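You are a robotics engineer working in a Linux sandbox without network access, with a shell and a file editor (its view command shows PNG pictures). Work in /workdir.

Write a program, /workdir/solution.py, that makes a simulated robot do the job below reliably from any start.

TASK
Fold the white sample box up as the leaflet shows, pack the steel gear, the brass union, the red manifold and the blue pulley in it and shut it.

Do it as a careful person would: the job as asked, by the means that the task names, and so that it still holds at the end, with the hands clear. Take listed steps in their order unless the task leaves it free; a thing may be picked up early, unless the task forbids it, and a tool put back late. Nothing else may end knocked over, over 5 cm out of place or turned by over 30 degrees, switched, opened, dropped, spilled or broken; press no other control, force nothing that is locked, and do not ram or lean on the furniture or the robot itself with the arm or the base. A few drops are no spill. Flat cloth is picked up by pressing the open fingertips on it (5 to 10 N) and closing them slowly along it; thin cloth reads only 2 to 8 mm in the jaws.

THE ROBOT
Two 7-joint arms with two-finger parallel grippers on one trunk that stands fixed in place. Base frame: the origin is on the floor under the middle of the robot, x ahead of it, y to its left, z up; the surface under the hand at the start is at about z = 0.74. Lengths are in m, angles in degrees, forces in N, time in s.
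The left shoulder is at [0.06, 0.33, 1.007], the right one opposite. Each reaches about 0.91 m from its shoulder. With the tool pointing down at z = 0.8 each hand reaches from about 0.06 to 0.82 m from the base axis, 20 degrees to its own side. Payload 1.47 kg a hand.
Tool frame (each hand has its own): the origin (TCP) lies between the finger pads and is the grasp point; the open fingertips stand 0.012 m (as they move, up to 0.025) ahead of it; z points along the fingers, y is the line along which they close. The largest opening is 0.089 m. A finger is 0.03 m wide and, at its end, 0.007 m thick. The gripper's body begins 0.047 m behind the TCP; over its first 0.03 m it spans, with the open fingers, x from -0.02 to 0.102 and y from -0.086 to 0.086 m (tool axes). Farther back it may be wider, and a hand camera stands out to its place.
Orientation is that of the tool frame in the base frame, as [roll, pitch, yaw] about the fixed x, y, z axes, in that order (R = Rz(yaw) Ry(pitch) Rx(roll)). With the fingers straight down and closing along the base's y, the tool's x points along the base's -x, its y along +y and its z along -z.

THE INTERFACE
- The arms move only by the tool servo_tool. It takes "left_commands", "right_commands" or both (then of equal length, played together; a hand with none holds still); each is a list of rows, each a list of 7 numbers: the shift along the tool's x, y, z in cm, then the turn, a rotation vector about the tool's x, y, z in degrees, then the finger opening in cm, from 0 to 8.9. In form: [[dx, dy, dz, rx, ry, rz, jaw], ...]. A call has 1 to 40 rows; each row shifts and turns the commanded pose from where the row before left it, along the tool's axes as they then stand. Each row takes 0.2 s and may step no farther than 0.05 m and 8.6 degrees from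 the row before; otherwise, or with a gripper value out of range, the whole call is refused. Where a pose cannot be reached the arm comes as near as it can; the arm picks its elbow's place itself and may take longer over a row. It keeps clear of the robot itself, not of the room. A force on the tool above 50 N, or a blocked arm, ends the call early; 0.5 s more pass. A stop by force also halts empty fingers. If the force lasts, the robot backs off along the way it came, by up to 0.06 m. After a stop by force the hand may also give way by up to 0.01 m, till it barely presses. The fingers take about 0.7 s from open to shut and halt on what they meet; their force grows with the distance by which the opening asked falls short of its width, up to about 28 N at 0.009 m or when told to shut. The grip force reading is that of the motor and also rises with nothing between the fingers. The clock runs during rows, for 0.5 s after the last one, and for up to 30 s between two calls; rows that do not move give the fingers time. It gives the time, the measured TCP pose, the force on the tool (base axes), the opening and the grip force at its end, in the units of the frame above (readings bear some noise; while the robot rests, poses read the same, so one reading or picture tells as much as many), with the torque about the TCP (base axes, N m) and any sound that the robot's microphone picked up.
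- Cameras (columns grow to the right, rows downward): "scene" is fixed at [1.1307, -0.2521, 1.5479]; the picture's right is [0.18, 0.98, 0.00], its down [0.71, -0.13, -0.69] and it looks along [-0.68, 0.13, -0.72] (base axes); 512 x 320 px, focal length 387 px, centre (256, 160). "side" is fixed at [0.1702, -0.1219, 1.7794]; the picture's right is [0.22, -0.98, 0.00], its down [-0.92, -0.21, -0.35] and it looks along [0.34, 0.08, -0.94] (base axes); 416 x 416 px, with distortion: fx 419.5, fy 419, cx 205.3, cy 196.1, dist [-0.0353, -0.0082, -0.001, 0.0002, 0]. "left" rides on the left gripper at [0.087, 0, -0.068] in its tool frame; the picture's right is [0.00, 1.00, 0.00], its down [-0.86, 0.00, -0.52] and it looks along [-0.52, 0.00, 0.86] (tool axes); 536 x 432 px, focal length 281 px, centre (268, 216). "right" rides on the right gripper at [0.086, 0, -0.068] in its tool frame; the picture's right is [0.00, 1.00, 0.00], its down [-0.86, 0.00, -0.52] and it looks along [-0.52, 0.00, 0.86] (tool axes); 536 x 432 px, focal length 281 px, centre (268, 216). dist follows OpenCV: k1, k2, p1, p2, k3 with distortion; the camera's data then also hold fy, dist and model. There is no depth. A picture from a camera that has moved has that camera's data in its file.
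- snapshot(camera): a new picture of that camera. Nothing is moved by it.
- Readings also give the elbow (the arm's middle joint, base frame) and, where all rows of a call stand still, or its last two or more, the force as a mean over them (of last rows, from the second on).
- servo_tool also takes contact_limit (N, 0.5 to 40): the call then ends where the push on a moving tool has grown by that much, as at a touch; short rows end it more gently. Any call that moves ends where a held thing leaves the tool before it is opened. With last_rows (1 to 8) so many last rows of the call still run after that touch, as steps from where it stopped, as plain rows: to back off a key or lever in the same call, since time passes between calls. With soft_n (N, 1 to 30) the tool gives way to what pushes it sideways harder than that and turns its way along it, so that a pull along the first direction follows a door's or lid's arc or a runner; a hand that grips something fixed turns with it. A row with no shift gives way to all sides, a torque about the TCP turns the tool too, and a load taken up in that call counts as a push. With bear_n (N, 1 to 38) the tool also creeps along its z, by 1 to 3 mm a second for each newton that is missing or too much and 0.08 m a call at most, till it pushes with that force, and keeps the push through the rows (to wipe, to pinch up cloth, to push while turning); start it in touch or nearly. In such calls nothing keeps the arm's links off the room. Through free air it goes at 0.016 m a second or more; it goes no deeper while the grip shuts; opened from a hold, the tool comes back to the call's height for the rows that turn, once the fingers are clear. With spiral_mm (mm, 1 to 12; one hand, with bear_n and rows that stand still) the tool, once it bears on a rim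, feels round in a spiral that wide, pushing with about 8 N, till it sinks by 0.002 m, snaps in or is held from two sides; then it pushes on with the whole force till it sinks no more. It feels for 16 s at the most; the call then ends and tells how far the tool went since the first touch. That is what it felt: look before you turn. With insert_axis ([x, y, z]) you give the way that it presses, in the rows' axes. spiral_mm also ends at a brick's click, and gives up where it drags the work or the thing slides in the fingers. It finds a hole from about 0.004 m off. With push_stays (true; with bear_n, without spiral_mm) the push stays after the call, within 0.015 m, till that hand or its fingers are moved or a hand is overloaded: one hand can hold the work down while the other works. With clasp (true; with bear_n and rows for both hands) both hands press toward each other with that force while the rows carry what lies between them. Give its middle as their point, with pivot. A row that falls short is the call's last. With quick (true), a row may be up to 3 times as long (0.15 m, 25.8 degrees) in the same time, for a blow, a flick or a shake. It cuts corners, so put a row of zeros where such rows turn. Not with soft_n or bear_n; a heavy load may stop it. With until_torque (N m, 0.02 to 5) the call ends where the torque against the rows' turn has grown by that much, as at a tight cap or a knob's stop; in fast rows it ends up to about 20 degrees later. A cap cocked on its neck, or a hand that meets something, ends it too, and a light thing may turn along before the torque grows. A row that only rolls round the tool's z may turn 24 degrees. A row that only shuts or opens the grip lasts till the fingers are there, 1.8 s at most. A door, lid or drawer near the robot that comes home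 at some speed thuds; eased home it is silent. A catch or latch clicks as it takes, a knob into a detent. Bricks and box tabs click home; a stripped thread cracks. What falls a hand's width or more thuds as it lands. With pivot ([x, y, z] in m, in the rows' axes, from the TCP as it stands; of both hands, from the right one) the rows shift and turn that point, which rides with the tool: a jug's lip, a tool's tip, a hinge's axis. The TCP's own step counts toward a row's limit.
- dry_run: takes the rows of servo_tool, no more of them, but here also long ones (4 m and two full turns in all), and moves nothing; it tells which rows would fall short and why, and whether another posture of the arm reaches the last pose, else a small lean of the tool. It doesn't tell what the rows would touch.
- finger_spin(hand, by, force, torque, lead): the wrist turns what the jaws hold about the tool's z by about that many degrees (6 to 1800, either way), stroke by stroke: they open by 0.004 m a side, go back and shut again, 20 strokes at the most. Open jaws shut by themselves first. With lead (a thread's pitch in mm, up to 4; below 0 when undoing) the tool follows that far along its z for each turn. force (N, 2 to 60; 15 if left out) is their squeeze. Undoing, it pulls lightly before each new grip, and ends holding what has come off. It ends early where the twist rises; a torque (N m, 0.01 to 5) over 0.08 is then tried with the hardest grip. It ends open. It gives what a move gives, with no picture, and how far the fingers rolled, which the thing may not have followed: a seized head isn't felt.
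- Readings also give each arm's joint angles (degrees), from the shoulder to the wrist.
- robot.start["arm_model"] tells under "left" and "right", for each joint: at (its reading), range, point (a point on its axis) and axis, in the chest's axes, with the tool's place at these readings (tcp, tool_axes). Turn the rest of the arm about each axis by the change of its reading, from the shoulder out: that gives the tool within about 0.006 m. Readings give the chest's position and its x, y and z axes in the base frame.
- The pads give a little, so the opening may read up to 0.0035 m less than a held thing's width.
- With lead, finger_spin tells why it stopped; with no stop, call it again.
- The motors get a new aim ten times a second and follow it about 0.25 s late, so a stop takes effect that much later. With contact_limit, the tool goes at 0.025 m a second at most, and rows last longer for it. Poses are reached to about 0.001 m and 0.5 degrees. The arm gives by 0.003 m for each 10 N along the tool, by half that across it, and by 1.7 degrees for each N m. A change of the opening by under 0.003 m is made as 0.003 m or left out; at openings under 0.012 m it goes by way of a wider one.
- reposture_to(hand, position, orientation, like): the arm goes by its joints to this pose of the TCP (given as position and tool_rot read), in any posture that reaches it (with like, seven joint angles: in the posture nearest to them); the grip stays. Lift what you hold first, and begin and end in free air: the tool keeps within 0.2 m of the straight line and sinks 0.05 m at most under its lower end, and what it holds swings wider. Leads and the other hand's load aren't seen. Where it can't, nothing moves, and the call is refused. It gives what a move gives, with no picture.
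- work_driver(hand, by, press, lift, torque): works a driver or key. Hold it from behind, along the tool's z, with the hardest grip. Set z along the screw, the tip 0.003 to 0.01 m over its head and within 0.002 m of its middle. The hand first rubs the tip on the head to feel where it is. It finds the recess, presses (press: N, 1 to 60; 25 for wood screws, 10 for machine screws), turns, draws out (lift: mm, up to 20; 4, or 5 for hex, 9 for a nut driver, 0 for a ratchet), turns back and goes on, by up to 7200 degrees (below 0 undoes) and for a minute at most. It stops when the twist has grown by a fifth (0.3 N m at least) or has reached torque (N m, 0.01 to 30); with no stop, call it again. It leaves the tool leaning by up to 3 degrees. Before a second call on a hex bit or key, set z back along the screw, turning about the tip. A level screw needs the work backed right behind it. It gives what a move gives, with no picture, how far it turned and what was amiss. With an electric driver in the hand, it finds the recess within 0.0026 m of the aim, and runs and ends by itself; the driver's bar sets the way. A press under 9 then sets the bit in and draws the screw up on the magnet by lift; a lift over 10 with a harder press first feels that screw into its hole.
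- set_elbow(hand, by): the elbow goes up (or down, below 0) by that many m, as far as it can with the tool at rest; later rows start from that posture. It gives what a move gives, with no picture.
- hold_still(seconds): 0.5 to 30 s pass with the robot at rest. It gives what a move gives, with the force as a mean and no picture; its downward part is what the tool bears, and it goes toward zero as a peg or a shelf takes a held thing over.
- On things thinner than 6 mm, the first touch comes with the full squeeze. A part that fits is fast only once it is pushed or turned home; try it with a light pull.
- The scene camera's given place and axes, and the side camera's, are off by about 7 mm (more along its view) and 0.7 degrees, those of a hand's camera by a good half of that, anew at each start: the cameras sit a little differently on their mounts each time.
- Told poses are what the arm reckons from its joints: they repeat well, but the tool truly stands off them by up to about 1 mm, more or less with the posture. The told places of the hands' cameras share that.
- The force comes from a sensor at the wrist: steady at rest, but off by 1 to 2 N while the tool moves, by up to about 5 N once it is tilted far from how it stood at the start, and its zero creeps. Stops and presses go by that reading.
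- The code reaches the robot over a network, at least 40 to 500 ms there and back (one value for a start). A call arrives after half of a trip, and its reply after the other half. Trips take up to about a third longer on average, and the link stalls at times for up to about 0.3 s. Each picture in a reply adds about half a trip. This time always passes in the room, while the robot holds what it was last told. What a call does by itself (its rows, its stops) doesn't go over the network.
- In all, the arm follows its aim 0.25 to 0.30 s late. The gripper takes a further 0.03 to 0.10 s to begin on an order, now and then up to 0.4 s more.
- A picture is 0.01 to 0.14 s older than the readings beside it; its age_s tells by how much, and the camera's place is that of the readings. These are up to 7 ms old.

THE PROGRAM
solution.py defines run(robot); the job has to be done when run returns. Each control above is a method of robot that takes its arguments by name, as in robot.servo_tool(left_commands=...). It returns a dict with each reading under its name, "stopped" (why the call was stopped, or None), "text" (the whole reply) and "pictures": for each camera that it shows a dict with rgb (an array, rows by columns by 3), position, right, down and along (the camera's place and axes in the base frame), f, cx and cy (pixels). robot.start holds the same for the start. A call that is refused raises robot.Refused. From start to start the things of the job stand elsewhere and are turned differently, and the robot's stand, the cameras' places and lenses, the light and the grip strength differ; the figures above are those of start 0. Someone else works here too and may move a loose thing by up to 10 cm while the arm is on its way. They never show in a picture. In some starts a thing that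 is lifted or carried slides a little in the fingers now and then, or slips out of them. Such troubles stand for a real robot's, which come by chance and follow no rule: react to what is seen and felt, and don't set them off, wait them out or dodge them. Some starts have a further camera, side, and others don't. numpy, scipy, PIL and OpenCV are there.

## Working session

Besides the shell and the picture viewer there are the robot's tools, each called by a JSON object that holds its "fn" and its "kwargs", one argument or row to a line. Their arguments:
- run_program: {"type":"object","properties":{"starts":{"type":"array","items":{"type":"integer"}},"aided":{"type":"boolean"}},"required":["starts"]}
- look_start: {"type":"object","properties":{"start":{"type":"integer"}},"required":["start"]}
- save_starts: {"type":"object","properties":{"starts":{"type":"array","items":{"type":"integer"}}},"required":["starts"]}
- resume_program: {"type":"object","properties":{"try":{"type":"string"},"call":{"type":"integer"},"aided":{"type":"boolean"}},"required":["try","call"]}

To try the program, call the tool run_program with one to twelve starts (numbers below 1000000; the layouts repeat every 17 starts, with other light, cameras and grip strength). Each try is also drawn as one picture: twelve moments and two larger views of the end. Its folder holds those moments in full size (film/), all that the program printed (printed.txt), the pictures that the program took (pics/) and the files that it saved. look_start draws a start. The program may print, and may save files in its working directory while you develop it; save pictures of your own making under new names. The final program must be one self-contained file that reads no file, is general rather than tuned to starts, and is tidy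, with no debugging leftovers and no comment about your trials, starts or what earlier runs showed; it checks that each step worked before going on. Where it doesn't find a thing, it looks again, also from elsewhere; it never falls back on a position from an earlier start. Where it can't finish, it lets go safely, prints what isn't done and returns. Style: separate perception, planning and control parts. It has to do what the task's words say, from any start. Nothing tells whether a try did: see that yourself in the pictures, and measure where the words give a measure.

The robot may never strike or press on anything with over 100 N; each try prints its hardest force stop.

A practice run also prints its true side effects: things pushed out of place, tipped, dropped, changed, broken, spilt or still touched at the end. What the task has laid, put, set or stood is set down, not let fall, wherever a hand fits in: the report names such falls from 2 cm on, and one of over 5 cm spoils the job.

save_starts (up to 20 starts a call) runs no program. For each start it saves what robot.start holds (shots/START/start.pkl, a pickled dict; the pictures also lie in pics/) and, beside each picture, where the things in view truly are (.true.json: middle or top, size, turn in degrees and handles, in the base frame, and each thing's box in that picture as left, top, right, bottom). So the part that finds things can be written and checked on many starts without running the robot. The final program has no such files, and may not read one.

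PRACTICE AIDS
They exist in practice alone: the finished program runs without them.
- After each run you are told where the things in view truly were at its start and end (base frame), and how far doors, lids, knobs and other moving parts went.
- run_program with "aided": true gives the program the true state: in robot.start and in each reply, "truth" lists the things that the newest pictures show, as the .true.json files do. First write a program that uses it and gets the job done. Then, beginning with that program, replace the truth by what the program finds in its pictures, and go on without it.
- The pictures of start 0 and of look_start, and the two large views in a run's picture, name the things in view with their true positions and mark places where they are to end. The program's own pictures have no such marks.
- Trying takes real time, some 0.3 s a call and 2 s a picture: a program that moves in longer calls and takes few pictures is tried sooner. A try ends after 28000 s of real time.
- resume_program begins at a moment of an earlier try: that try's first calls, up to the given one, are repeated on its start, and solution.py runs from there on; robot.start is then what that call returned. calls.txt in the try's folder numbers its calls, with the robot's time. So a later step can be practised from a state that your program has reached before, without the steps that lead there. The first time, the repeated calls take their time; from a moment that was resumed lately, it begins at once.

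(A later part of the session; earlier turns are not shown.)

View /workdir/tmp/m.png

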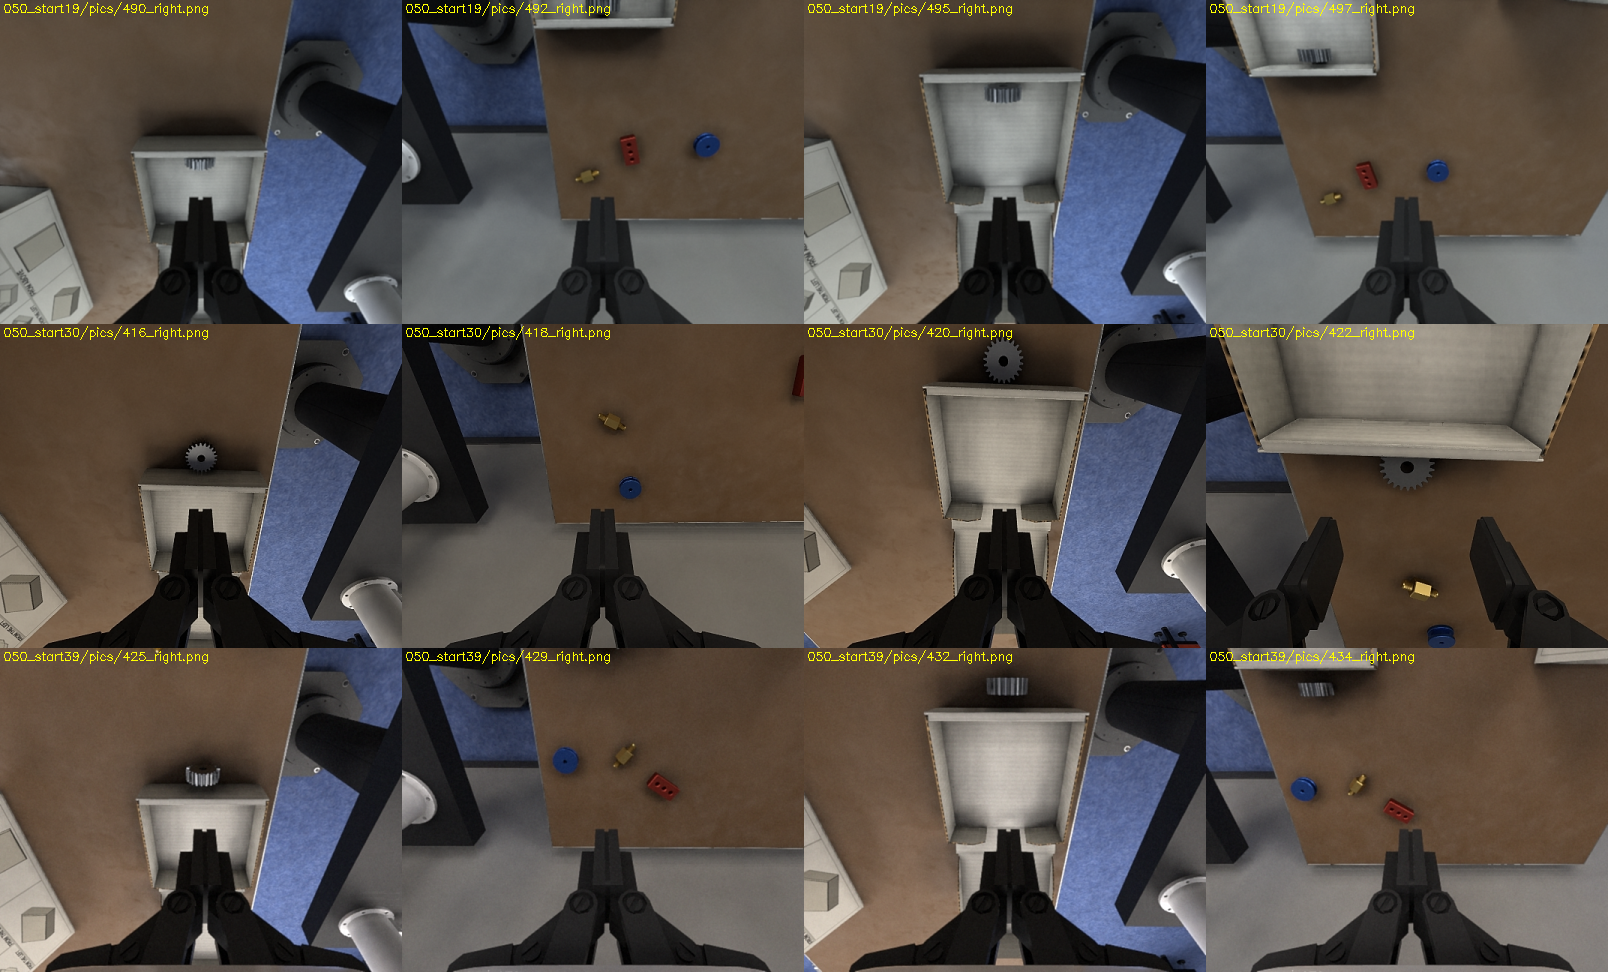

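```bash
cd /workdir && for d in runs/04[0-9]_start* runs/03[0-9]_start* runs/050*; do f=$d/log.txt; [ -f $f ] || continue; g=$(grep -nE "left the|leaves|slipped|slid out|no longer held|fell out" $f | grep -v "pad slid" | cut -c1-260 | head -3); [ -n "$g" ] && echo "== $d" && echo "$g"; done; ls -d runs/0[345]*_start* | wc -l
```

```text
== runs/041_start0
417:374 728 travel<set_down  |r [49.4 -287.7 87.8] F[0.3 -0.2 0.2] w0 o125 s52 | 481 45 -4.0 BW~7 fS=90 NS~90 FW=89 fBE~83 NBE~84 WT=89 fFE=90 NFE=90 IW=90 F=61 L=12 fW=97 NW=93 STOP stopped in row 4 (right hand): the held thing left the tool; the commanded po
418:## blue pulley: the part slipped out of the fingers
== runs/041_start5
329:290 508 tuck_front<lock_front  |r [-1.1 -84.8 11.6] F[0.8 1.3 0.3] w28 o83 s60 | 480 39 -5.0 NS=90 NFE=90 NBE=84 FW=90 WT=97 IW=58 fS=90 fFE=90 fBE=83 STOP stopped in row 3 (right hand): the held thing left the tool; the commanded pose is now the
== runs/042_start13
174:147 270 pry<crease  |r [-116.3 18.2 2.2] F[-2.7 0.0 -0.3] w50 o186 s22 | 473 62 1.0 NS=3 fS=94 fBE=-40 fFE=-40 STOP stopped in row 3 (right hand): the held thing left the tool; the commanded pose is now the
370:326 618 pry<crease  |l [-104.0 248.1 2.9] F[-3.9 -0.8 -1.2] w51 o0 s15 | 479 68 0.0 NS=90 fS=90 NBE=84 FW~89 fBE=82 WT~89 NFE~90 fFE~90 IW=90 fW=95 NW=5 STOP stopped in row 3 (left hand): the held thing left the tool; the commanded pose is now the 
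== runs/042_start17
238:210 381 tuck_front<lock_front  |r [1.1 -79.5 17.0] F[2.0 -0.0 0.4] w35 o242 s58 | 467 34 -5.0 NS=90 NBE=84 IW=45 NFE=90 FW=90 fS=90 WT=98 fBE=83 fFE=90 STOP stopped in row 3 (right hand): the held thing left the tool; the commanded pose is now the
== runs/042_start8
240:212 393 tuck_front<lock_front  |r [0.4 -84.0 14.2] F[1.7 0.1 -0.2] w27 o106 s56 | 418 81 -1.0 NS=90 NFE=90 FW=90 WT=98 IW=56 NBE=86 fS=90 fFE=90 fBE=82 STOP stopped in row 3 (right hand): the held thing left the tool; the commanded pose is now the
== runs/042_start9
246:216 372 tuck_front<lock_front  |r [-0.6 -84.6 10.5] F[0.9 2.0 -0.2] w26 o129 s57 | 462 40 -9.0 fS=90 NS=90 fBE=82 FW=90 NBE=84 WT=97 fFE=90 NFE=90 IW=60 STOP stopped in row 3 (right hand): the held thing left the tool; the commanded pose is now the
== runs/043_start0
248:215 430 tuck<lock_front  |r [-2.1 -76.7 23.0] F[-0.4 0.3 3.1] w43 o221 s62 | 483 39 -3.0 fS=90 NS=90 FW=90 fBE=82 NBE=85 WT=98 fFE=90 NFE=92 IW=32 STOP stopped in row 4 (right hand): the held thing left the tool; the commanded pose is now the
250:217 433 tuck<lock_front  |r [-1.4 -80.0 17.0] F[2.1 1.0 0.7] w36 o222 s61 | 483 39 -3.0 fS=90 NS=90 FW=90 fBE=82 NBE=85 WT=98 fFE=90 NFE=90 IW=44 STOP stopped in row 3 (right hand): the held thing left the tool; the commanded pose is now the
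252:219 435 tuck<lock_front  |r [-1.6 -81.5 10.2] F[2.0 0.2 -0.1] w33 o224 s61 | 483 39 -3.0 fS=90 NS=90 FW=90 fBE=82 NBE=85 WT=97 fFE=90 NFE=90 IW=52 STOP stopped in row 3 (right hand): the held thing left the tool; the commanded pose is now the
== runs/043_start1
213:185 395 tuck_front<lock_front  |r [-1.3 -79.0 17.4] F[1.3 0.1 0.0] w36 o266 s65 H[0 4 33] | 484 59 1.0 NBE=88 NS=90 NFE=91 fBE=80 FW=90 fS=90 IW=43 WT=98 fFE=91 STOP stopped in row 3 (right hand): the held thing left the tool; the commanded pose is now the
216:188 400 tuck_front<lock_front  |r [-3.4 -83.5 7.4] F[1.2 -0.3 0.9] w28 o268 s65 H[0 4 34] | 484 59 1.0 NBE=88 NS=90 NFE=90 fBE=80 FW=89 fS=90 IW=61 WT=97 fFE=90 STOP stopped in row 4 (right hand): the held thing left the tool; the commanded pose is now the
== runs/043_start11
214:188 384 tuck_front<lock_front  |r [-1.4 -80.9 16.1] F[1.0 -0.2 0.2] w36 o99 s62 H[0 4 34] | 470 62 -3.0 NS=90 NFE=90 FW=90 WT=97 IW=46 NBE=85 fS=90 fFE=90 fBE=84 STOP stopped in row 3 (right hand): the held thing left the tool; the commanded pose is now th
== runs/043_start15
230:203 376 tuck_front<lock_front  |r [-0.6 -80.4 17.7] F[1.7 0.3 -0.3] w35 o86 s51 H[-2 4 34] | 422 59 -13.0 IW=45 WT=98 fS=90 FW=90 fBE=82 fFE=90 NS=90 NBE=84 NFE=90 STOP stopped in row 3 (right hand): the held thing left the tool; the commanded pose is now 
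233:206 380 tuck_front<lock_front  |r [-1.6 -85.0 7.2] F[0.4 1.5 1.7] w28 o88 s50 H[-2 4 34] | 422 59 -13.0 IW=61 WT=97 fS=90 FW=89 fBE=82 fFE=90 NS=90 NBE=84 NFE=90 STOP stopped in row 4 (right hand): the held thing left the tool; the commanded pose is now th
== runs/043_start2
223:193 385 tuck_front<lock_front  |r [-3.3 -77.8 44.1] F[-0.4 0.5 2.5] w44 o179 s64 H[0 4 34] | 514 -1 -1.0 NBE=85 NS=88 NFE=90 fBE=82 FW=88 WT=80 IW=28 fFE=90 fS=89 STOP stopped in row 4 (right hand): the held thing left the tool; the commanded pose is now t
227:197 391 tuck_front<lock_front  |r [-3.3 -81.2 17.6] F[1.9 1.4 -0.3] w34 o185 s63 H[0 4 33] | 514 -1 -1.0 NBE=85 NS=90 NFE=90 fBE=82 FW=90 WT=98 IW=46 fFE=90 fS=90 STOP stopped in row 3 (right hand): the held thing left the tool; the commanded pose is now t
== runs/043_start3
74:62 138 drag<repeat  |l [-1.4 228.3 78.7] F[-0.1 -0.2 -0.2] w89 o0 s50 |r [-49.5 -38.4 75.1] F[0.0 0.1 -0.6] w89 o123 s55 | 541 8 8.0  STOP stopped in row 2 (right hand): the held thing left the tool; the commanded pose is now the
292:255 475 tuck_front<lock_front  |r [-2.1 -81.1 9.6] F[1.7 0.1 -1.0] w33 o163 s65 H[0 4 35] | 521 -3 0.0 NBE=83 NS=90 NFE=90 fBE=82 FW=90 fS=90 IW=53 WT=98 fFE=90 STOP stopped in row 3 (right hand): the held thing left the tool; the commanded pose is now the
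== runs/043_start5
36:27 69 drag<repeat  |l [-48.7 231.4 74.4] F[0.1 -0.1 0.0] w89 o0 s38 |r [-18.2 -38.8 75.3] F[-0.0 0.2 0.0] w89 o109 s47 | 484 42 -4.0  STOP stopped in row 2 (left hand): the held thing left the tool; the commanded pose is now the 
== runs/043_start7
252:217 405 tuck_front<lock_front  |r [-0.4 -80.5 11.7] F[2.0 -0.4 0.1] w35 o136 s65 H[0 4 33] | 520 0 0.0 NBE=87 NS=90 NFE=90 fBE=82 fS=90 WT=98 IW=48 FW=90 fFE=90 STOP stopped in row 3 (right hand): the held thing left the tool; the commanded pose is now the
== runs/043_start8
207:181 374 tuck_front<lock_front  |r [-1.0 -80.4 15.8] F[2.0 -0.5 0.8] w36 o84 s59 H[-1 4 34] | 430 78 0.0 NS=90 NFE=90 FW=90 WT=97 IW=47 NBE=84 fS=90 fFE=90 fBE=81 STOP stopped in row 3 (right hand): the held thing left the tool; the commanded pose is now th
== runs/044_start5
24:20 373 let_go<withdraw  |l [-7.9 39.9 68.0] F[0.0 -0.3 -0.3] w49 o0 s47 | 478 43 -1.0 NS=96 NBE=-45 fS=86 fFE=87 fBE=-39 STOP stopped in row 4 (left hand): the held thing left the tool; the commanded pose is now the 
49:42 413 let_go<sweep_ears  |l [-10.0 41.3 74.8] F[0.1 0.0 -0.3] w49 o0 s46 | 474 44 -2.0 NS=89 NFE=87 NBE=-45 fS=86 fFE=87 fBE=-39 STOP stopped in row 4 (left hand): the held thing left the tool; the commanded pose is now the 
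79:69 464 let_go<sweep_ears  |r [-6.7 -43.7 74.2] F[-0.5 -0.2 -0.1] w49 o-2 s19 | 472 42 -2.0 NS=88 NFE=87 NBE=84 fS=86 fFE=87 fBE=83 STOP stopped in row 4 (right hand): the held thing left the tool; the commanded pose is now the
== runs/045_start0
176:152 301 let_go<withdraw  |l [-0.7 39.0 15.8] F[0.1 -0.3 0.4] w50 o0 s50 | 477 38 -1.0 fS=86 NS=93 fBE=-41 NBE=-39 fFE=87 NFE=4 STOP stopped in row 3 (left hand): the held thing left the tool; the commanded pose is now the 
200:173 343 let_go<sweep_ears  |l [-3.0 38.7 17.6] F[-0.1 -0.4 0.7] w50 o0 s49 | 476 37 -1.0 fS=86 NS=86 fBE=-41 NBE=-39 fFE=87 NFE=86 STOP stopped in row 3 (left hand): the held thing left the tool; the commanded pose is now the 
228:198 394 let_go<sweep_ears  |r [-1.7 -40.4 17.1] F[0.2 -0.1 0.2] w50 o205 s55 | 476 37 -1.0 fS=88 NS=87 fBE=84 NBE=84 fFE=87 NFE=86 STOP stopped in row 3 (right hand): the held thing left the tool; the commanded pose is now the
== runs/045_start10
132:113 226 pry<crease  |r [-116.2 19.5 4.0] F[-1.4 -0.2 -2.2] w50 o262 s50 H[5 1 35] | 472 43 -1.0 NS=4 fS=94 fFE=-39 fBE=-39 STOP stopped in row 3 (right hand): the held thing left the tool; the commanded pose is now the
180:158 320 let_go<sweep_ears  |l [-0.4 37.9 8.7] F[0.2 0.6 1.5] w50 o0 s52 | 471 43 -1.0 NS=86 NFE=86 NBE=-40 fS=86 fFE=87 fBE=-39 STOP stopped in row 2 (left hand): the held thing left the tool; the commanded pose is now the 
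213:188 377 let_go<sweep_ears  |r [-0.8 -41.3 8.2] F[1.0 -0.9 -0.1] w50 o48 s52 | 471 43 -1.0 NS=88 NFE=86 NBE=84 fS=87 fFE=87 fBE=84 STOP stopped in row 3 (right hand): the held thing left the tool; the commanded pose is now the
== runs/045_start12
66:56 131 drag<repeat  |l [-36.3 236.4 75.2] F[0.3 0.1 0.6] w89 o0 s37 |r [-27.9 -38.6 72.9] F[0.0 0.3 0.0] w89 o146 s58 | 489 38 1.0  STOP stopped in row 2 (left hand): the held thing left the tool; the commanded pose is now the 
191:168 349 let_go<sweep_ears  |l [0.0 40.0 9.0] F[0.1 -0.4 0.7] w50 o0 s47 | 471 38 0.0 NS=86 NBE=-39 NFE=88 fS=86 fFE=87 fBE=-39 STOP stopped in row 3 (left hand): the held thing left the tool; the commanded pose is now the 
227:201 412 let_go<sweep_ears  |r [-1.5 -41.1 7.9] F[-0.4 -0.1 0.9] w50 o75 s54 | 472 39 0.0 NS=87 NBE=84 NFE=88 fS=87 fFE=87 fBE=83 STOP stopped in row 2 (right hand): the held thing left the tool; the commanded pose is now the
== runs/045_start14
170:150 285 let_go<sweep_ears  |l [-2.3 39.5 8.9] F[-0.5 0.2 1.6] w49 o0 s48 | 474 40 0.0 NS=86 NFE=87 NBE=-38 fS=86 fFE=86 fBE=-39 STOP stopped in row 2 (left hand): the held thing left the tool; the commanded pose is now the 
205:182 342 let_go<sweep_ears  |r [-2.4 -40.1 17.1] F[-0.2 0.3 -0.3] w49 o168 s30 | 474 41 0.0 NS=87 NFE=87 NBE=86 fS=87 fFE=86 fBE=82 STOP stopped in row 3 (right hand): the held thing left the tool; the commanded pose is now the
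250:224 410 tuck_front<lock_front  |r [0.5 -80.6 17.1] F[1.6 1.1 -0.2] w35 o225 s48 H[0 3 34] | 474 42 0.0 NS=90 FW=90 NFE=90 WT=97 IW=46 NBE=86 fS=90 fFE=90 fBE=82 STOP stopped in row 3 (right hand): the held thing left the tool; the commanded pose is now the
== runs/045_start15
199:175 313 let_go<sweep_ears  |l [-1.0 39.3 8.7] F[0.2 -0.3 1.6] w50 o0 s39 | 416 58 -13.0 fS=86 fBE=-40 fFE=86 NS=86 NBE=-38 NFE=87 STOP stopped in row 2 (left hand): the held thing left the tool; the commanded pose is now the 
235:208 370 let_go<sweep_ears  |r [-4.0 -41.8 9.1] F[0.0 -0.2 -0.2] w50 o81 s41 | 417 59 -13.0 fS=86 fBE=82 fFE=86 NS=87 NBE=84 NFE=87 STOP stopped in row 3 (right hand): the held thing left the tool; the commanded pose is now the
274:244 432 tuck_front<lock_front  |r [0.2 -79.9 17.2] F[1.7 0.1 -0.6] w35 o81 s50 H[1 4 32] | 417 58 -13.0 IW=44 WT=98 fS=90 FW=90 fBE=82 fFE=91 NS=90 NBE=84 NFE=90 STOP stopped in row 3 (right hand): the held thing left the tool; the commanded pose is now th
== runs/045_start2
141:121 223 pry<crease  |r [-116.8 19.7 3.1] F[-2.0 0.5 -0.9] w50 o180 s22 H[5 0 33] | 503 -1 0.0 NS=4 fBE=-40 fFE=-40 fS=94 STOP stopped in row 3 (right hand): the held thing left the tool; the commanded pose is now the
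180:156 296 let_go<withdraw  |l [-2.6 38.7 8.9] F[0.8 0.5 0.9] w49 o0 s57 | 503 0 0.0 NBE=-39 NS=93 NFE=4 fBE=-40 fFE=86 fS=86 STOP stopped in row 3 (left hand): the held thing left the tool; the commanded pose is now the 
203:176 335 let_go<sweep_ears  |l [-1.8 41.0 8.7] F[0.5 1.4 2.5] w49 o0 s57 | 504 -1 0.0 NBE=-39 NS=87 NFE=87 fBE=-40 fFE=86 fS=86 STOP stopped in row 2 (left hand): the held thing left the tool; the commanded pose is now the 
== runs/045_start3
41:35 82 pick_up<carry  |r [-21.3 -275.5 38.3] F[-0.2 0.1 -0.4] w0 o93 s69 | 591 85 28.0  STOP stopped in row 2 (right hand): the held thing left the tool; the commanded pose is now the
42:## brass union: the part slipped out of the fingers
110:95 188 drag<repeat  |l [-3.9 231.2 73.8] F[-0.1 0.0 -0.5] w89 o0 s49 |r [-44.9 -36.9 72.3] F[0.0 0.3 -0.7] w89 o113 s51 | 528 4 6.0  STOP stopped in row 2 (right hand): the held thing left the tool; the commanded pose is now the
== runs/045_start5
46:37 88 drag<repeat  |l [-46.4 234.2 73.9] F[0.0 -0.3 -0.7] w89 o0 s37 |r [-15.3 -37.9 72.5] F[-0.2 -0.1 -0.5] w88 o167 s62 | 482 41 -3.0  STOP stopped in row 2 (left hand): the held thing left the tool; the commanded pose is now the 
167:145 285 let_go<sweep_ears  |l [-0.4 40.6 8.5] F[-0.4 -0.3 1.1] w49 o0 s46 | 472 39 0.0 NS=87 NFE=87 NBE=-38 fS=87 fFE=87 fBE=-40 STOP stopped in row 2 (left hand): the held thing left the tool; the commanded pose is now the 
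204:179 351 let_go<sweep_ears  |r [-2.0 -40.7 8.6] F[-0.7 0.2 0.9] w48 o92 s54 | 472 39 0.0 NS=87 NFE=87 NBE=82 fS=87 fFE=87 fBE=84 STOP stopped in row 2 (right hand): the held thing left the tool; the commanded pose is now the
== runs/045_start6
68:58 137 drag<repeat  |l [-40.7 228.1 73.4] F[-0.5 -0.1 0.0] w89 o0 s46 |r [-16.7 -43.5 72.3] F[0.1 0.1 -0.5] w89 o102 s55 | 516 2 -2.0  STOP stopped in row 2 (right hand): the held thing left the tool; the commanded pose is now the
192:168 354 let_go<withdraw  |l [-0.6 38.7 9.1] F[0.2 -0.7 0.0] w49 o0 s58 | 506 -2 0.0 NFE=4 NS=94 NBE=-40 fFE=88 fS=87 fBE=-40 STOP stopped in row 3 (left hand): the held thing left the tool; the commanded pose is now the 
223:196 409 let_go<sweep_ears  |l [-0.9 39.8 9.3] F[0.1 -0.4 0.1] w49 o0 s58 | 506 -4 0.0 NFE=90 NS=87 NBE=-40 fFE=88 fS=87 fBE=-40 STOP stopped in row 3 (left hand): the held thing left the tool; the commanded pose is now the 
== runs/045_start8
164:143 279 let_go<withdraw  |l [-0.2 41.4 8.5] F[0.2 0.2 1.1] w50 o0 s35 | 415 76 0.0 NS=93 NFE=4 NBE=-40 fS=87 fFE=87 fBE=-40 STOP stopped in row 2 (left hand): the held thing left the tool; the commanded pose is now the 
193:169 325 let_go<sweep_ears  |l [-3.9 39.6 8.7] F[0.2 0.1 -0.4] w50 o0 s35 | 414 76 0.0 NS=87 NFE=86 NBE=-39 fS=87 fFE=87 fBE=-40 STOP stopped in row 3 (left hand): the held thing left the tool; the commanded pose is now the 
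225:198 377 let_go<sweep_ears  |r [-1.6 -40.6 8.8] F[0.4 -0.9 0.7] w50 o70 s47 | 414 75 0.0 NS=88 NFE=86 NBE=83 fS=86 fFE=87 fBE=82 STOP stopped in row 3 (right hand): the held thing left the tool; the commanded pose is now the
== runs/046_start14
152:132 258 let_go<sweep_ears  |l [1.5 38.9 8.9] F[0.7 0.2 1.7] w48 o0 s45 | 468 60 0.0 NS=86 NFE=86 NBE=-39 fS=86 fFE=88 fBE=-41 STOP stopped in row 2 (left hand): the held thing left the tool; the commanded pose is now the 
182:159 309 let_go<sweep_ears  |r [-1.6 -41.9 8.4] F[0.2 0.1 0.0] w48 o103 s56 | 468 61 0.0 NS=88 NFE=86 NBE=84 fS=88 fFE=88 fBE=82 STOP stopped in row 2 (right hand): the held thing left the tool; the commanded pose is now the
219:193 367 tuck_front<lock_front  |r [-0.3 -80.1 15.2] F[0.6 0.3 2.5] w36 o119 s62 H[-1 5 35] | 469 61 0.0 NS=90 FW=90 NFE=90 WT=97 IW=47 NBE=84 fS=90 fFE=90 fBE=82 STOP stopped in row 3 (right hand): the held thing left the tool; the commanded pose is now th
== runs/046_start18
162:140 257 let_go<sweep_ears  |l [-2.9 39.5 9.0] F[-0.5 0.4 0.1] w50 o0 s45 | 470 61 1.0 NBE=-38 NS=86 fBE=-41 fS=85 NFE=86 fFE=84 STOP stopped in row 3 (left hand): the held thing left the tool; the commanded pose is now the 
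191:166 307 let_go<sweep_ears  |r [-2.2 -40.5 8.8] F[-0.3 -0.4 1.8] w49 o228 s58 | 470 62 1.0 NBE=84 NS=87 fBE=82 fS=87 NFE=86 fFE=84 STOP stopped in row 2 (right hand): the held thing left the tool; the commanded pose is now the
228:200 364 tuck_front<lock_front  |r [1.4 -80.1 18.7] F[0.4 1.6 2.5] w36 o235 s63 H[0 5 34] | 471 62 1.0 NBE=84 NS=90 fBE=82 fS=90 FW=90 NFE=90 WT=97 IW=43 fFE=90 STOP stopped in row 3 (right hand): the held thing left the tool; the commanded pose is now the
== runs/046_start20
225:194 363 let_go<sweep_ears  |l [-3.0 38.5 8.9] F[-0.7 -0.2 2.6] w49 o0 s57 | 513 1 1.0 NS=85 NFE=87 NBE=-36 fS=86 fBE=-38 fFE=88 STOP stopped in row 2 (left hand): the held thing left the tool; the commanded pose is now the 
< truncated lines 93-157 >
... the commanded pose is now the
173:147 277 let_go<sweep_ears  |l [-2.2 38.4 9.0] F[0.6 -0.1 0.4] w50 o0 s57 | 512 2 1.0 NBE=-38 NS=85 NFE=88 fBE=-38 fS=87 fFE=85 STOP stopped in row 3 (left hand): the held thing left the tool; the commanded pose is now the 
202:173 327 let_go<sweep_ears  |r [0.9 -40.0 17.2] F[0.7 0.1 0.4] w50 o127 s60 | 512 2 1.0 NBE=84 NS=87 NFE=88 fBE=82 fS=87 fFE=85 STOP stopped in row 3 (right hand): the held thing left the tool; the commanded pose is now the
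== runs/048_start17
139:120 237 let_go<sweep_ears  |l [-2.3 37.6 17.1] F[-0.4 -0.3 0.5] w49 o0 s48 | 470 41 -1.0 NS=86 NBE=-37 NFE=86 fS=86 fBE=-39 fFE=86 STOP stopped in row 3 (left hand): the held thing left the tool; the commanded pose is now the 
168:146 286 let_go<sweep_ears  |r [-1.1 -39.5 11.0] F[0.2 -0.6 0.0] w49 o218 s55 | 470 41 -1.0 NS=87 NBE=84 NFE=86 fS=87 fBE=83 fFE=86 STOP stopped in row 3 (right hand): the held thing left the tool; the commanded pose is now the
205:180 344 tuck_front<lock_front  |r [0.9 -79.6 17.0] F[1.0 0.1 0.8] w36 o225 s60 H[0 4 35] | 470 41 -1.0 NS=90 NBE=84 IW=44 NFE=90 FW=90 fS=90 WT=97 fBE=83 fFE=90 STOP stopped in row 3 (right hand): the held thing left the tool; the commanded pose is now the
== runs/048_start19
71:55 114 drag<repeat  |l [-9.9 240.2 75.2] F[0.1 -0.1 -0.2] w89 o0 s48 |r [-9.5 -33.2 73.8] F[0.2 -0.1 0.2] w89 o149 s49 | 503 0 0.0  STOP stopped in row 2 (right hand): the held thing left the tool; the commanded pose is now the
149:123 233 pry<crease  |r [-117.0 19.6 -0.5] F[-1.8 0.1 1.3] w50 o178 s20 H[6 0 34] | 504 -1 0.0 fFE=-39 fS=94 fBE=-39 STOP stopped in row 2 (right hand): the held thing left the tool; the commanded pose is now the
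192:163 323 let_go<sweep_ears  |l [-5.4 40.6 8.6] F[0.5 -0.2 0.2] w50 o0 s56 | 507 0 1.0 NBE=-38 NS=85 NFE=90 fFE=84 fS=85 fBE=-36 STOP stopped in row 3 (left hand): the held thing left the tool; the commanded pose is now the 
== runs/048_start25
164:141 280 let_go<sweep_ears  |l [0.7 38.4 8.8] F[-0.1 0.2 2.9] w50 o0 s37 | 421 77 -6.0 fS=86 fFE=86 NS=87 fBE=-39 NFE=86 NBE=-36 STOP stopped in row 2 (left hand): the held thing left the tool; the commanded pose is now the 
193:167 330 let_go<sweep_ears  |r [-0.6 -42.2 8.5] F[-0.5 -0.4 0.9] w49 o109 s48 | 421 78 -6.0 fS=88 fFE=86 NS=87 fBE=83 NFE=86 NBE=84 STOP stopped in row 2 (right hand): the held thing left the tool; the commanded pose is now the
231:202 391 tuck_front<lock_front  |r [2.4 -79.7 18.6] F[0.9 1.1 1.7] w36 o115 s55 H[0 4 34] | 421 78 -6.0 fS=90 FW=90 WT=97 fFE=90 NS=90 IW=43 fBE=83 NFE=90 NBE=84 STOP stopped in row 3 (right hand): the held thing left the tool; the commanded pose is now the
== runs/048_start30
179:152 320 let_go<sweep_ears  |l [-4.1 37.8 8.6] F[-1.7 0.5 4.6] w50 o0 s45 | 473 60 0.0 NS=86 NBE=-35 NFE=86 fS=86 fBE=-36 fFE=85 STOP stopped in row 2 (left hand): the held thing left the tool; the commanded pose is now the 
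207:177 371 let_go<sweep_ears  |r [-3.2 -39.9 11.3] F[0.0 -0.5 0.7] w48 o127 s58 | 473 60 0.0 NS=87 NBE=85 NFE=86 fS=87 fBE=84 fFE=85 STOP stopped in row 3 (right hand): the held thing left the tool; the commanded pose is now the
244:211 433 tuck_front<lock_front  |r [1.2 -79.8 17.3] F[1.5 0.5 0.6] w36 o135 s63 H[0 4 35] | 474 60 0.0 NS=90 NBE=85 NFE=90 FW=90 fS=90 fBE=84 WT=97 IW=44 fFE=90 STOP stopped in row 3 (right hand): the held thing left the tool; the commanded pose is now the
== runs/049_start37
215:184 397 let_go<sweep_ears  |l [-1.7 40.2 8.2] F[1.6 0.1 2.6] w50 o0 s57 | 513 3 0.0 NBE=-37 NS=86 NFE=87 fBE=-38 fS=87 fFE=86 STOP stopped in row 2 (left hand): the held thing left the tool; the commanded pose is now the 
244:210 453 let_go<sweep_ears  |r [-1.4 -39.6 16.8] F[0.1 0.8 0.2] w50 o102 s60 | 513 4 0.0 NBE=84 NS=87 NFE=87 fBE=84 fS=87 fFE=86 STOP stopped in row 3 (right hand): the held thing left the tool; the commanded pose is now the
282:245 523 tuck_front<lock_front  |r [1.9 -80.8 16.8] F[1.5 1.1 0.0] w35 o109 s64 H[1 4 34] | 513 3 0.0 NBE=84 NS=90 NFE=91 fBE=84 FW=90 fS=90 WT=98 IW=45 fFE=90 STOP stopped in row 3 (right hand): the held thing left the tool; the commanded pose is now the
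== runs/049_start39
46:37 85 drag<repeat  |l [-52.9 232.7 75.0] F[-0.2 -0.1 0.4] w89 o0 s37 |r [-19.5 -38.9 73.9] F[0.1 -0.1 0.2] w89 o120 s50 | 486 41 -4.0  STOP stopped in row 2 (left hand): the held thing left the tool; the commanded pose is now the 
159:136 284 let_go<withdraw  |l [-4.5 39.1 14.1] F[-0.3 -0.1 -0.1] w49 o0 s46 | 474 39 0.0 NS=94 NBE=-39 NFE=4 fS=87 fFE=86 fBE=-37 STOP stopped in row 3 (left hand): the held thing left the tool; the commanded pose is now the 
186:160 332 let_go<sweep_ears  |l [-1.7 39.8 16.4] F[-0.2 -0.3 0.2] w49 o0 s47 | 473 39 0.0 NS=86 NBE=-39 NFE=87 fS=87 fFE=86 fBE=-37 STOP stopped in row 3 (left hand): the held thing left the tool; the commanded pose is now the 
== runs/049_start40
221:193 355 let_go<sweep_ears  |l [-2.2 38.3 58.2] F[-0.1 -1.0 0.2] w50 o0 s59 | 510 -3 0.0 NS=87 NFE=88 NBE=-38 fS=86 fFE=86 fBE=-40 STOP stopped in row 4 (left hand): the held thing left the tool; the commanded pose is now the 
251:220 406 let_go<sweep_ears  |r [-0.7 -41.2 8.7] F[0.2 0.4 1.1] w50 o50 s57 | 510 -3 0.0 NS=87 NFE=88 NBE=84 fS=86 fFE=86 fBE=82 STOP stopped in row 2 (right hand): the held thing left the tool; the commanded pose is now the
292:258 474 tuck_front<lock_front  |r [2.5 -80.6 10.3] F[2.1 0.5 0.4] w34 o96 s63 H[0 4 34] | 510 -4 0.0 NS=90 NFE=90 NBE=84 FW=90 WT=98 IW=50 fS=90 fFE=90 fBE=82 STOP stopped in row 3 (right hand): the held thing left the tool; the commanded pose is now the
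== runs/049_start42
59:48 103 drag<repeat  |l [-21.4 234.9 76.9] F[0.1 -0.1 -0.2] w89 o0 s26 |r [-16.0 -36.6 74.6] F[0.2 -0.3 -0.2] w89 o121 s37 | 421 78 1.0  STOP stopped in row 2 (right hand): the held thing left the tool; the commanded pose is now the
164:143 284 let_go<sweep_ears  |l [-0.7 39.3 16.6] F[0.4 0.0 -0.3] w50 o0 s35 | 418 77 0.0 NS=86 fS=87 NFE=87 NBE=-38 fFE=86 fBE=-40 STOP stopped in row 3 (left hand): the held thing left the tool; the commanded pose is now the 
194:170 334 let_go<sweep_ears  |r [-0.3 -40.3 8.5] F[0.3 0.2 0.8] w49 o97 s49 | 418 77 0.0 NS=87 fS=87 NFE=87 NBE=83 fFE=86 fBE=82 STOP stopped in row 2 (right hand): the held thing left the tool; the commanded pose is now the
== runs/049_start44
68:56 118 drag<repeat  |l [-28.4 230.4 74.7] F[-0.0 0.2 0.3] w88 o0 s37 |r [-8.2 -41.4 73.4] F[-0.6 -0.1 -0.3] w89 o132 s53 | 472 41 -1.0  STOP stopped in row 2 (left hand): the held thing left the tool; the commanded pose is now the 
163:141 291 let_go<sweep_ears  |l [-0.1 39.9 9.0] F[0.5 0.4 2.4] w50 o0 s47 | 472 40 -1.0 NFE=87 NS=87 fFE=89 fS=86 NBE=-38 fBE=-37 STOP stopped in row 3 (left hand): the held thing left the tool; the commanded pose is now the 
193:168 343 let_go<sweep_ears  |r [-0.8 -38.1 9.7] F[0.4 -0.2 0.7] w50 o88 s55 | 472 41 -1.0 NFE=87 NS=87 fFE=89 fS=87 NBE=83 fBE=83 STOP stopped in row 3 (right hand): the held thing left the tool; the commanded pose is now the
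== runs/049_start45
167:148 295 let_go<sweep_ears  |l [-0.5 39.1 8.6] F[1.0 0.7 1.2] w50 o0 s46 | 463 37 -3.0 fS=87 NS=86 fFE=86 NFE=87 fBE=-38 NBE=-38 STOP stopped in row 3 (left hand): the held thing left the tool; the commanded pose is now the 
197:175 348 let_go<sweep_ears  |r [-0.0 -40.5 11.0] F[0.1 -0.8 1.1] w50 o77 s51 | 463 37 -3.0 fS=87 NS=88 fFE=86 NFE=87 fBE=84 NBE=83 STOP stopped in row 3 (right hand): the held thing left the tool; the commanded pose is now the
237:212 416 tuck_front<lock_front  |r [2.9 -79.3 17.3] F[2.5 -0.5 0.9] w36 o87 s58 H[0 4 34] | 463 37 -3.0 fS=90 FW=90 NS=90 WT=98 fFE=90 NFE=90 IW=44 fBE=84 NBE=83 STOP stopped in row 3 (right hand): the held thing left the tool; the commanded pose is now the
== runs/049_start46
173:149 278 let_go<sweep_ears  |l [-0.7 40.1 8.5] F[0.5 -0.4 0.4] w50 o0 s47 | 473 41 1.0 NS=86 NBE=-37 NFE=88 fS=87 fFE=85 fBE=-40 STOP stopped in row 2 (left hand): the held thing left the tool; the commanded pose is now the 
203:176 330 let_go<sweep_ears  |r [-0.6 -41.0 8.6] F[0.1 0.3 1.2] w50 o86 s55 | 473 42 1.0 NS=86 NBE=84 NFE=88 fS=86 fFE=85 fBE=82 STOP stopped in row 2 (right hand): the held thing left the tool; the commanded pose is now the
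242:212 391 tuck_front<lock_front  |r [0.6 -80.2 10.7] F[1.5 0.2 -0.2] w35 o102 s61 H[1 4 34] | 474 41 0.0 NS=90 NBE=84 NFE=92 FW=90 WT=98 IW=49 fS=90 fFE=92 fBE=82 STOP stopped in row 3 (right hand): the held thing left the tool; the commanded pose is now the
== runs/049_start47
183:155 301 let_go<withdraw  |l [-0.5 40.1 16.1] F[0.2 0.7 0.4] w49 o0 s45 | 472 61 1.0 NS=94 NBE=-38 NFE=4 fS=87 fBE=-37 fFE=85 STOP stopped in row 3 (left hand): the held thing left the tool; the commanded pose is now the 
210:179 344 let_go<sweep_ears  |l [-1.4 39.4 10.3] F[0.2 -0.1 0.3] w49 o0 s45 | 472 60 1.0 NS=86 NBE=-38 NFE=87 fS=87 fBE=-37 fFE=85 STOP stopped in row 3 (left hand): the held thing left the tool; the commanded pose is now the 
238:204 392 let_go<sweep_ears  |r [-2.1 -41.0 16.7] F[0.1 -0.4 -0.5] w49 o73 s56 | 472 60 1.0 NS=87 NBE=83 NFE=87 fS=86 fBE=83 fFE=85 STOP stopped in row 3 (right hand): the held thing left the tool; the commanded pose is now the
== runs/049_start48
173:148 301 let_go<sweep_ears  |l [-1.8 39.7 8.8] F[0.4 0.3 2.0] w50 o0 s43 | 466 57 0.0 NS=85 NFE=87 NBE=-34 fS=87 fFE=86 fBE=-39 STOP stopped in row 3 (left hand): the held thing left the tool; the commanded pose is now the 
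202:174 351 let_go<sweep_ears  |r [-3.0 -39.7 10.2] F[-0.3 -0.6 1.1] w50 o87 s55 | 466 57 0.0 NS=86 NFE=87 NBE=85 fS=88 fFE=86 fBE=82 STOP stopped in row 3 (right hand): the held thing left the tool; the commanded pose is now the
250:217 430 tuck_front<lock_front  |r [0.1 -76.9 23.7] F[0.8 -0.1 0.4] w42 o78 s62 H[0 4 34] | 466 56 0.0 NS=90 FW=90 NFE=90 NBE=85 WT=96 fS=90 IW=34 fFE=90 fBE=82 STOP stopped in row 4 (right hand): the held thing left the tool; the commanded pose is now the
== runs/049_start49
180:158 303 let_go<sweep_ears  |l [-3.2 40.7 14.6] F[-0.7 0.0 -0.4] w50 o0 s40 | 413 59 -13.0 fS=87 fBE=-40 NS=86 fFE=86 NBE=-37 NFE=89 STOP stopped in row 3 (left hand): the held thing left the tool; the commanded pose is now the 
210:185 354 let_go<sweep_ears  |r [0.2 -40.8 8.8] F[-0.8 0.1 1.3] w50 o90 s42 | 413 60 -13.0 fS=87 fBE=83 NS=87 fFE=86 NBE=84 NFE=89 STOP stopped in row 2 (right hand): the held thing left the tool; the commanded pose is now the
251:223 422 tuck_front<lock_front  |r [1.8 -84.2 8.9] F[1.0 -0.2 0.5] w28 o89 s49 H[0 5 33] | 414 59 -13.0 fS=90 IW=59 fBE=83 WT=98 FW=90 NS=90 fFE=90 NBE=84 NFE=90 STOP stopped in row 4 (right hand): the held thing left the tool; the commanded pose is now the
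== runs/050_start17
168:145 272 let_go<sweep_ears  |l [-2.8 37.5 16.1] F[-0.5 -0.2 0.1] w50 o0 s46 | 469 39 -2.0 NS=87 NBE=-38 NFE=86 fS=87 fBE=-40 fFE=85 STOP stopped in row 3 (left hand): the held thing left the tool; the commanded pose is now the 
196:170 320 let_go<sweep_ears  |r [-0.2 -39.5 11.2] F[0.7 -0.4 0.1] w49 o216 s55 | 469 39 -2.0 NS=88 NBE=83 NFE=86 fS=88 fBE=83 fFE=85 STOP stopped in row 3 (right hand): the held thing left the tool; the commanded pose is now the
233:204 379 tuck_front<lock_front  |r [1.1 -78.9 17.0] F[2.0 0.2 0.9] w36 o223 s59 H[0 4 34] | 470 39 -2.0 NS=90 NBE=83 IW=44 NFE=90 FW=90 fS=90 WT=97 fBE=83 fFE=90 STOP stopped in row 3 (right hand): the held thing left the tool; the commanded pose is now the
== runs/050_start19
58:47 106 drag<repeat  |l [-16.1 243.9 74.4] F[-0.1 -0.1 0.1] w89 o0 s50 |r [-35.7 -29.9 72.7] F[0.1 0.1 -0.1] w89 o166 s50 | 524 3 1.0  STOP stopped in row 2 (right hand): the held thing left the tool; the commanded pose is now the
198:169 330 let_go<sweep_ears  |l [-4.5 38.2 17.0] F[0.3 -0.0 -0.1] w50 o0 s58 | 509 -1 1.0 NBE=-38 NS=86 NFE=90 fFE=85 fS=87 fBE=-37 STOP stopped in row 3 (left hand): the held thing left the tool; the commanded pose is now the 
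226:194 382 let_go<sweep_ears  |r [-3.4 -40.1 9.8] F[0.2 -0.0 0.6] w50 o145 s59 | 509 -1 1.0 NBE=85 NS=87 NFE=90 fFE=85 fS=88 fBE=82 STOP stopped in row 3 (right hand): the held thing left the tool; the commanded pose is now the
== runs/050_start25
191:163 319 let_go<sweep_ears  |l [-1.8 38.3 8.8] F[0.5 -0.0 1.3] w50 o0 s38 | 423 77 -6.0 fS=87 fFE=85 NS=86 fBE=-41 NFE=86 NBE=-38 STOP stopped in row 2 (left hand): the held thing left the tool; the commanded pose is now the 
220:189 369 let_go<sweep_ears  |r [-2.1 -42.2 8.5] F[-0.5 -0.4 0.7] w49 o126 s49 | 423 78 -5.0 fS=86 fFE=85 NS=88 fBE=83 NFE=86 NBE=83 STOP stopped in row 2 (right hand): the held thing left the tool; the commanded pose is now the
259:225 432 tuck_front<lock_front  |r [0.4 -80.3 15.7] F[1.6 1.0 -0.2] w35 o108 s56 H[0 4 34] | 423 78 -5.0 fS=90 FW=90 WT=97 fFE=90 NS=90 IW=47 fBE=83 NFE=90 NBE=83 STOP stopped in row 3 (right hand): the held thing left the tool; the commanded pose is now th
== runs/050_start30
184:157 331 let_go<sweep_ears  |l [-1.3 38.9 8.8] F[0.1 0.3 0.7] w48 o0 s44 | 469 62 0.0 NS=86 NBE=-39 NFE=87 fS=86 fBE=-36 fFE=85 STOP stopped in row 2 (left hand): the held thing left the tool; the commanded pose is now the 
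212:182 380 let_go<sweep_ears  |r [-1.7 -41.4 10.2] F[-0.1 0.1 -0.2] w48 o127 s58 | 470 62 0.0 NS=87 NBE=85 NFE=86 fS=86 fBE=82 fFE=85 STOP stopped in row 3 (right hand): the held thing left the tool; the commanded pose is now the
251:218 445 tuck_front<lock_front  |r [0.5 -80.4 17.6] F[1.7 -0.3 0.5] w34 o118 s63 H[0 4 34] | 471 61 0.0 NS=90 NBE=85 NFE=90 FW=90 fS=90 fBE=82 WT=98 IW=46 fFE=90 STOP stopped in row 3 (right hand): the held thing left the tool; the commanded pose is now the
== runs/050_start33
195:166 352 let_go<sweep_ears  |l [-2.0 39.9 8.6] F[0.1 0.7 1.0] w50 o0 s48 | 472 40 0.0 NBE=-37 NS=86 fBE=-40 NFE=87 fS=87 fFE=86 STOP stopped in row 2 (left hand): the held thing left the tool; the commanded pose is now the 
224:192 407 let_go<sweep_ears  |r [-0.5 -40.3 8.8] F[0.0 -0.3 0.7] w49 o207 s56 | 472 41 0.0 NBE=84 NS=87 fBE=83 NFE=87 fS=87 fFE=86 STOP stopped in row 2 (right hand): the held thing left the tool; the commanded pose is now the
== runs/050_start39
47:38 88 drag<repeat  |l [-58.4 230.5 74.3] F[-0.1 0.2 0.4] w89 o0 s37 |r [-19.6 -40.6 72.7] F[0.1 -0.2 -0.9] w89 o117 s50 | 486 41 -5.0  STOP stopped in row 2 (left hand): the held thing left the tool; the commanded pose is now the 
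161:139 295 let_go<sweep_ears  |l [-0.5 40.6 8.4] F[-0.2 -0.5 1.0] w49 o0 s49 | 474 38 0.0 NS=86 NBE=-38 NFE=89 fS=87 fFE=86 fBE=-39 STOP stopped in row 2 (left hand): the held thing left the tool; the commanded pose is now the 
191:166 352 let_go<sweep_ears  |r [-2.5 -39.4 16.7] F[0.4 -0.2 -0.3] w49 o75 s55 | 474 38 0.0 NS=88 NBE=83 NFE=89 fS=87 fFE=86 fBE=84 STOP stopped in row 3 (right hand): the held thing left the tool; the commanded pose is now the
84
```

```bash
cd /workdir && sed -n 1,215p src/3_control.py
```

```text
# =============================================================================
# Control
# =============================================================================

class Arms:
    """Moves both hands to poses in the base frame and reads what they feel."""

    MOST_GIVE = 0.031  # an arm that is held much farther from its aim counts as blocked

    def __init__(self, robot):
        self.robot, self.state = robot, robot.start
        chest = np.array(self.state['chest position'])
        self.chains = {hand: Chain(hand, self.state['arm_model'][hand], chest) for hand in HANDS}
        self.aim = {hand: self.pose(hand) for hand in HANDS}
        self.bounds = dict.fromkeys(HANDS, 0.45)
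        self.pressing, self.carrying, self.clicks = set(), False, 0

    def pose(self, hand):
        R = Rotation.from_euler('xyz', self.state[f'{hand}_tool_rot'], degrees=True).as_matrix()
        return Pose(np.array(self.state[f'{hand}_position']), R, np.clip(self.state[f'{hand}_width'], 0, WIDEST))

    def tip(self, hand, at=(0, 0, 0)):
        p, R, jaw = self.pose(hand)
        return p + R @ (at + Z * tip_depth(jaw))

    def force(self, hand):
        return np.array(self.state[f'{hand}_ft_force'])

    def joints(self, hand):
        return np.array(self.state[f'{hand}_joint angles'])

    def give(self, hand, force):
        return self.chains[hand].give(self.joints(hand)) @ force

    def note(self, reply):
        self.state = reply
        self.clicks += str(reply.get('heard', '')).count('click')

    def take_measured(self, *hands):
        """Counts further moves from where these hands are."""
        for hand in hands:
            self.aim[hand] = self.pose(hand)._replace(jaw=self.aim[hand].jaw)

    def subdivide(self, goals, step):
        """Equally long lists of poses through the goals, fine enough for one row each."""
        paths = {hand: [self.aim[hand]] for hand in goals}
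        for k in range(max(len(poses) for poses in goals.values())):
            legs = {hand: (paths[hand][-1], poses[min(k, len(poses) - 1)]) for hand, poses in goals.items()}
            count = int(max(max(np.linalg.norm(b.p - a.p) / step, np.linalg.norm(turn_between(a.R, b.R)) / 8)
                            for a, b in legs.values())) + 1
            for hand, (a, b) in legs.items():
                swing = turn_between(a.R, b.R)
                paths[hand] += [Pose(a.p + t * (b.p - a.p), a.R @ turn(swing, t), a.jaw + t * (b.jaw - a.jaw))
                                for t in np.arange(1, count + 1) / count]
        return {hand: path[1:] for hand, path in paths.items()}

    def rows(self, hand, poses):
        rows = []
        for pose in poses:
            p, R, _ = self.aim[hand]
            row = [*(100 * (pose.p - p) @ R), *turn_between(R, pose.R), 100 * np.clip(pose.jaw, 0, WIDEST)]
            rows.append([round(float(value), 5) for value in row])
            self.aim[hand] = pose
        return rows

    def is_free(self, hand):
        return (hand not in self.pressing and np.linalg.norm(self.force(hand)) < 5
                and np.linalg.norm(self.pose(hand).p - self.aim[hand].p) < 0.004)

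    def clear_rows(self, hand, poses):
        """How many of the poses to go through before seeing to the elbow, which is swung in when it is time."""
        def count():
            return self.chains[hand].poses_within(self.joints(hand), poses, self.bounds[hand] + 0.01)
        if not self.is_free(hand):
            return len(poses)
        if count() < min(2, len(poses)):
            self.swing_elbow(hand, poses[:10])
        return max(count(), 2)

    def move(self, goals, step=0.04, rest=0, resumes=3, **options):
        """Takes each hand through its list of poses. Tells whether a contact limit ended the move."""
        paths = {hand: path + path[-1:] * rest for hand, path in self.subdivide(goals, step).items()}
        while any(paths.values()):
            count = min(self.clear_rows(hand, path[:40]) for hand, path in paths.items())
            commands = {f'{hand}_commands': self.rows(hand, path[:count]) for hand, path in paths.items()}
            self.note(self.robot.servo_tool(**commands, **options))
            stop = self.state['stopped']
            if stop:
                self.take_measured(*paths)
                if 'contact_limit' in options and 'changed' in stop:
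                    return True
                if 'held thing' in stop and self.carrying:
                    raise Trouble('the part slipped out of the fingers')
                if 'held thing' not in stop or not resumes:
                    raise Trouble(stop)
                row = re.search(r'row (\d+)', stop)
                done = int(row.group(1)) - 1 if row else 0
                remaining = {hand: path[min(done, len(path) - 1):] for hand, path in paths.items()}
                return self.move(remaining, step * 1.01, 0, resumes - 1, **options)
            paths = {hand: path[count:] for hand, path in paths.items()}
        return False

    def shift(self, hand, by, **options):
        return self.move({hand: [self.aim[hand]._replace(p=self.aim[hand].p + by)]}, **options)

    def grip(self, hand, jaw):
        self.move({hand: [self.aim[hand]._replace(jaw=jaw)]})

    def wait(self, seconds):
        self.note(self.robot.hold_still(seconds=seconds))

    def travel(self, goals, onward=None, rest=0, leeway=0.015):
        """Moves through free air, first swinging an elbow aside if the way, or the poses `onward`, call for that."""
        routes = {}
        for hand, poses in goals.items():
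            chain, joints = self.chains[hand], self.joints(hand)
            routes[hand] = chain.route(self.aim[hand], chain.heading(joints), poses)
            ahead = chain.route(self.aim[hand], chain.heading(joints), poses + (onward[hand] if onward else []))
            if not self.carrying:
                self.swing_elbow(hand, ahead[::-2][::-1])
        self.move(routes, step=0.02 if self.carrying else 0.04, rest=rest)
        for hand in goals:
            if np.linalg.norm(self.pose(hand).p - self.aim[hand].p) > leeway:
                self.wait(1)
                missed = np.linalg.norm(self.pose(hand).p - self.aim[hand].p)
                self.take_measured(hand)
                if missed > leeway:
                    raise Trouble(f'the {hand} hand does not get to its place')

    def swing_elbow(self, hand, poses):
        """Takes the posture that suits these poses, with the hand staying where it is."""
        p, R, _ = self.aim[hand]
        orientation = Rotation.from_matrix(R).as_euler('xyz', degrees=True)
        for joints in self.chains[hand].swivel_for(self.joints(hand), poses, self.bounds[hand]):
            try:
                self.note(self.robot.reposture_to(hand=hand, position=p.tolist(), orientation=orientation.tolist(),
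                                                  like=joints.tolist()))
            except self.robot.Refused:
                return
            if self.state['stopped']:
                self.take_measured(hand)
                raise Trouble(self.state['stopped'])

    def touch(self, hand, depth, limit=3):
        """Lowers the hand till it meets something. Tells whether it did."""
        return self.shift(hand, -Z * depth, contact_limit=limit)

    def bear(self, forces, rounds=2):
        """Sets the force that each of these hands feels, by way of its give."""
        for _ in range(rounds):
            shifts = {hand: limited(self.give(hand, self.force(hand) - force), 0.009) for hand, force in forces.items()}
            self.move({hand: [self.aim[hand]._replace(p=self.aim[hand].p + by)] for hand, by in shifts.items()}, rest=1)

    def hold_down(self, hand, depth, force):
        """Presses on what lies under the hand till it feels that force, and keeps pressing."""
        if not self.touch(hand, depth):
            raise Trouble(f'the {hand} hand finds nothing to hold down')
        self.pressing.add(hand)
        give = np.linalg.norm(self.give(hand, force))
        way, force = self.give(hand, force) / give, force * min(1, self.MOST_GIVE / give)
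        error = 0 * Z
        for _ in range(2):
            self.shift(hand, limited(self.give(hand, error), 0.004), step=0.004, rest=6, push_stays=True,
                       bear_n=float(force @ way), insert_axis=(-way @ self.aim[hand].R).tolist())
            error = self.force(hand) - force
            if np.linalg.norm(error) < 2:
                break
        self.aim[hand] = self.aim[hand]._replace(p=self.pose(hand).p - self.give(hand, self.force(hand)))

    def let_go(self, hand, height):
        """Takes a pressing hand off without dragging what is under it."""
        self.pressing.discard(hand)
        here = self.pose(hand)._replace(R=self.aim[hand].R, jaw=self.aim[hand].jaw)
        self.move({hand: [here, here, raised(here, height)]}, rest=2)
        self.take_measured(hand)

    def withdraw(self, ceiling):
        """Lifts both hands straight up to that height, the pressing one last."""
        for hand in sorted(HANDS, key=lambda hand: hand in self.pressing):
            height = ceiling - self.tip(hand)[2]
            with suppress(Trouble):
                if hand in self.pressing:
                    self.let_go(hand, max(height, 0.02))
                elif height > 0:
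                    self.shift(hand, Z * height, rest=2)
                    self.take_measured(hand)


def up_from(outward, angle):
    """Along a panel that is folded up by the angle, and across it toward its inner face."""
    return outward * cos(angle) + Z * sin(angle), Z * cos(angle) - outward * sin(angle)


class Folder:
    """The two-handed moves that fold the box. Points and stances are given in the box's frame."""

    HOVER = 0.1

    def __init__(self, arms, box, table):
        self.arms, self.box, self.frame, self.table = arms, box, box.frame, table

    def poses(self, points, stance):
        return [self.frame.pose(point, stance) for point in points]

    def go(self, hand, points, stance, **options):
        return self.arms.move({hand: self.poses(points, stance)}, **options)

    def tip(self, hand, stance):
        return self.frame.local(self.arms.tip(hand, stance.at))

    def force(self, hand):
        return self.arms.force(hand) @ self.frame.R
```

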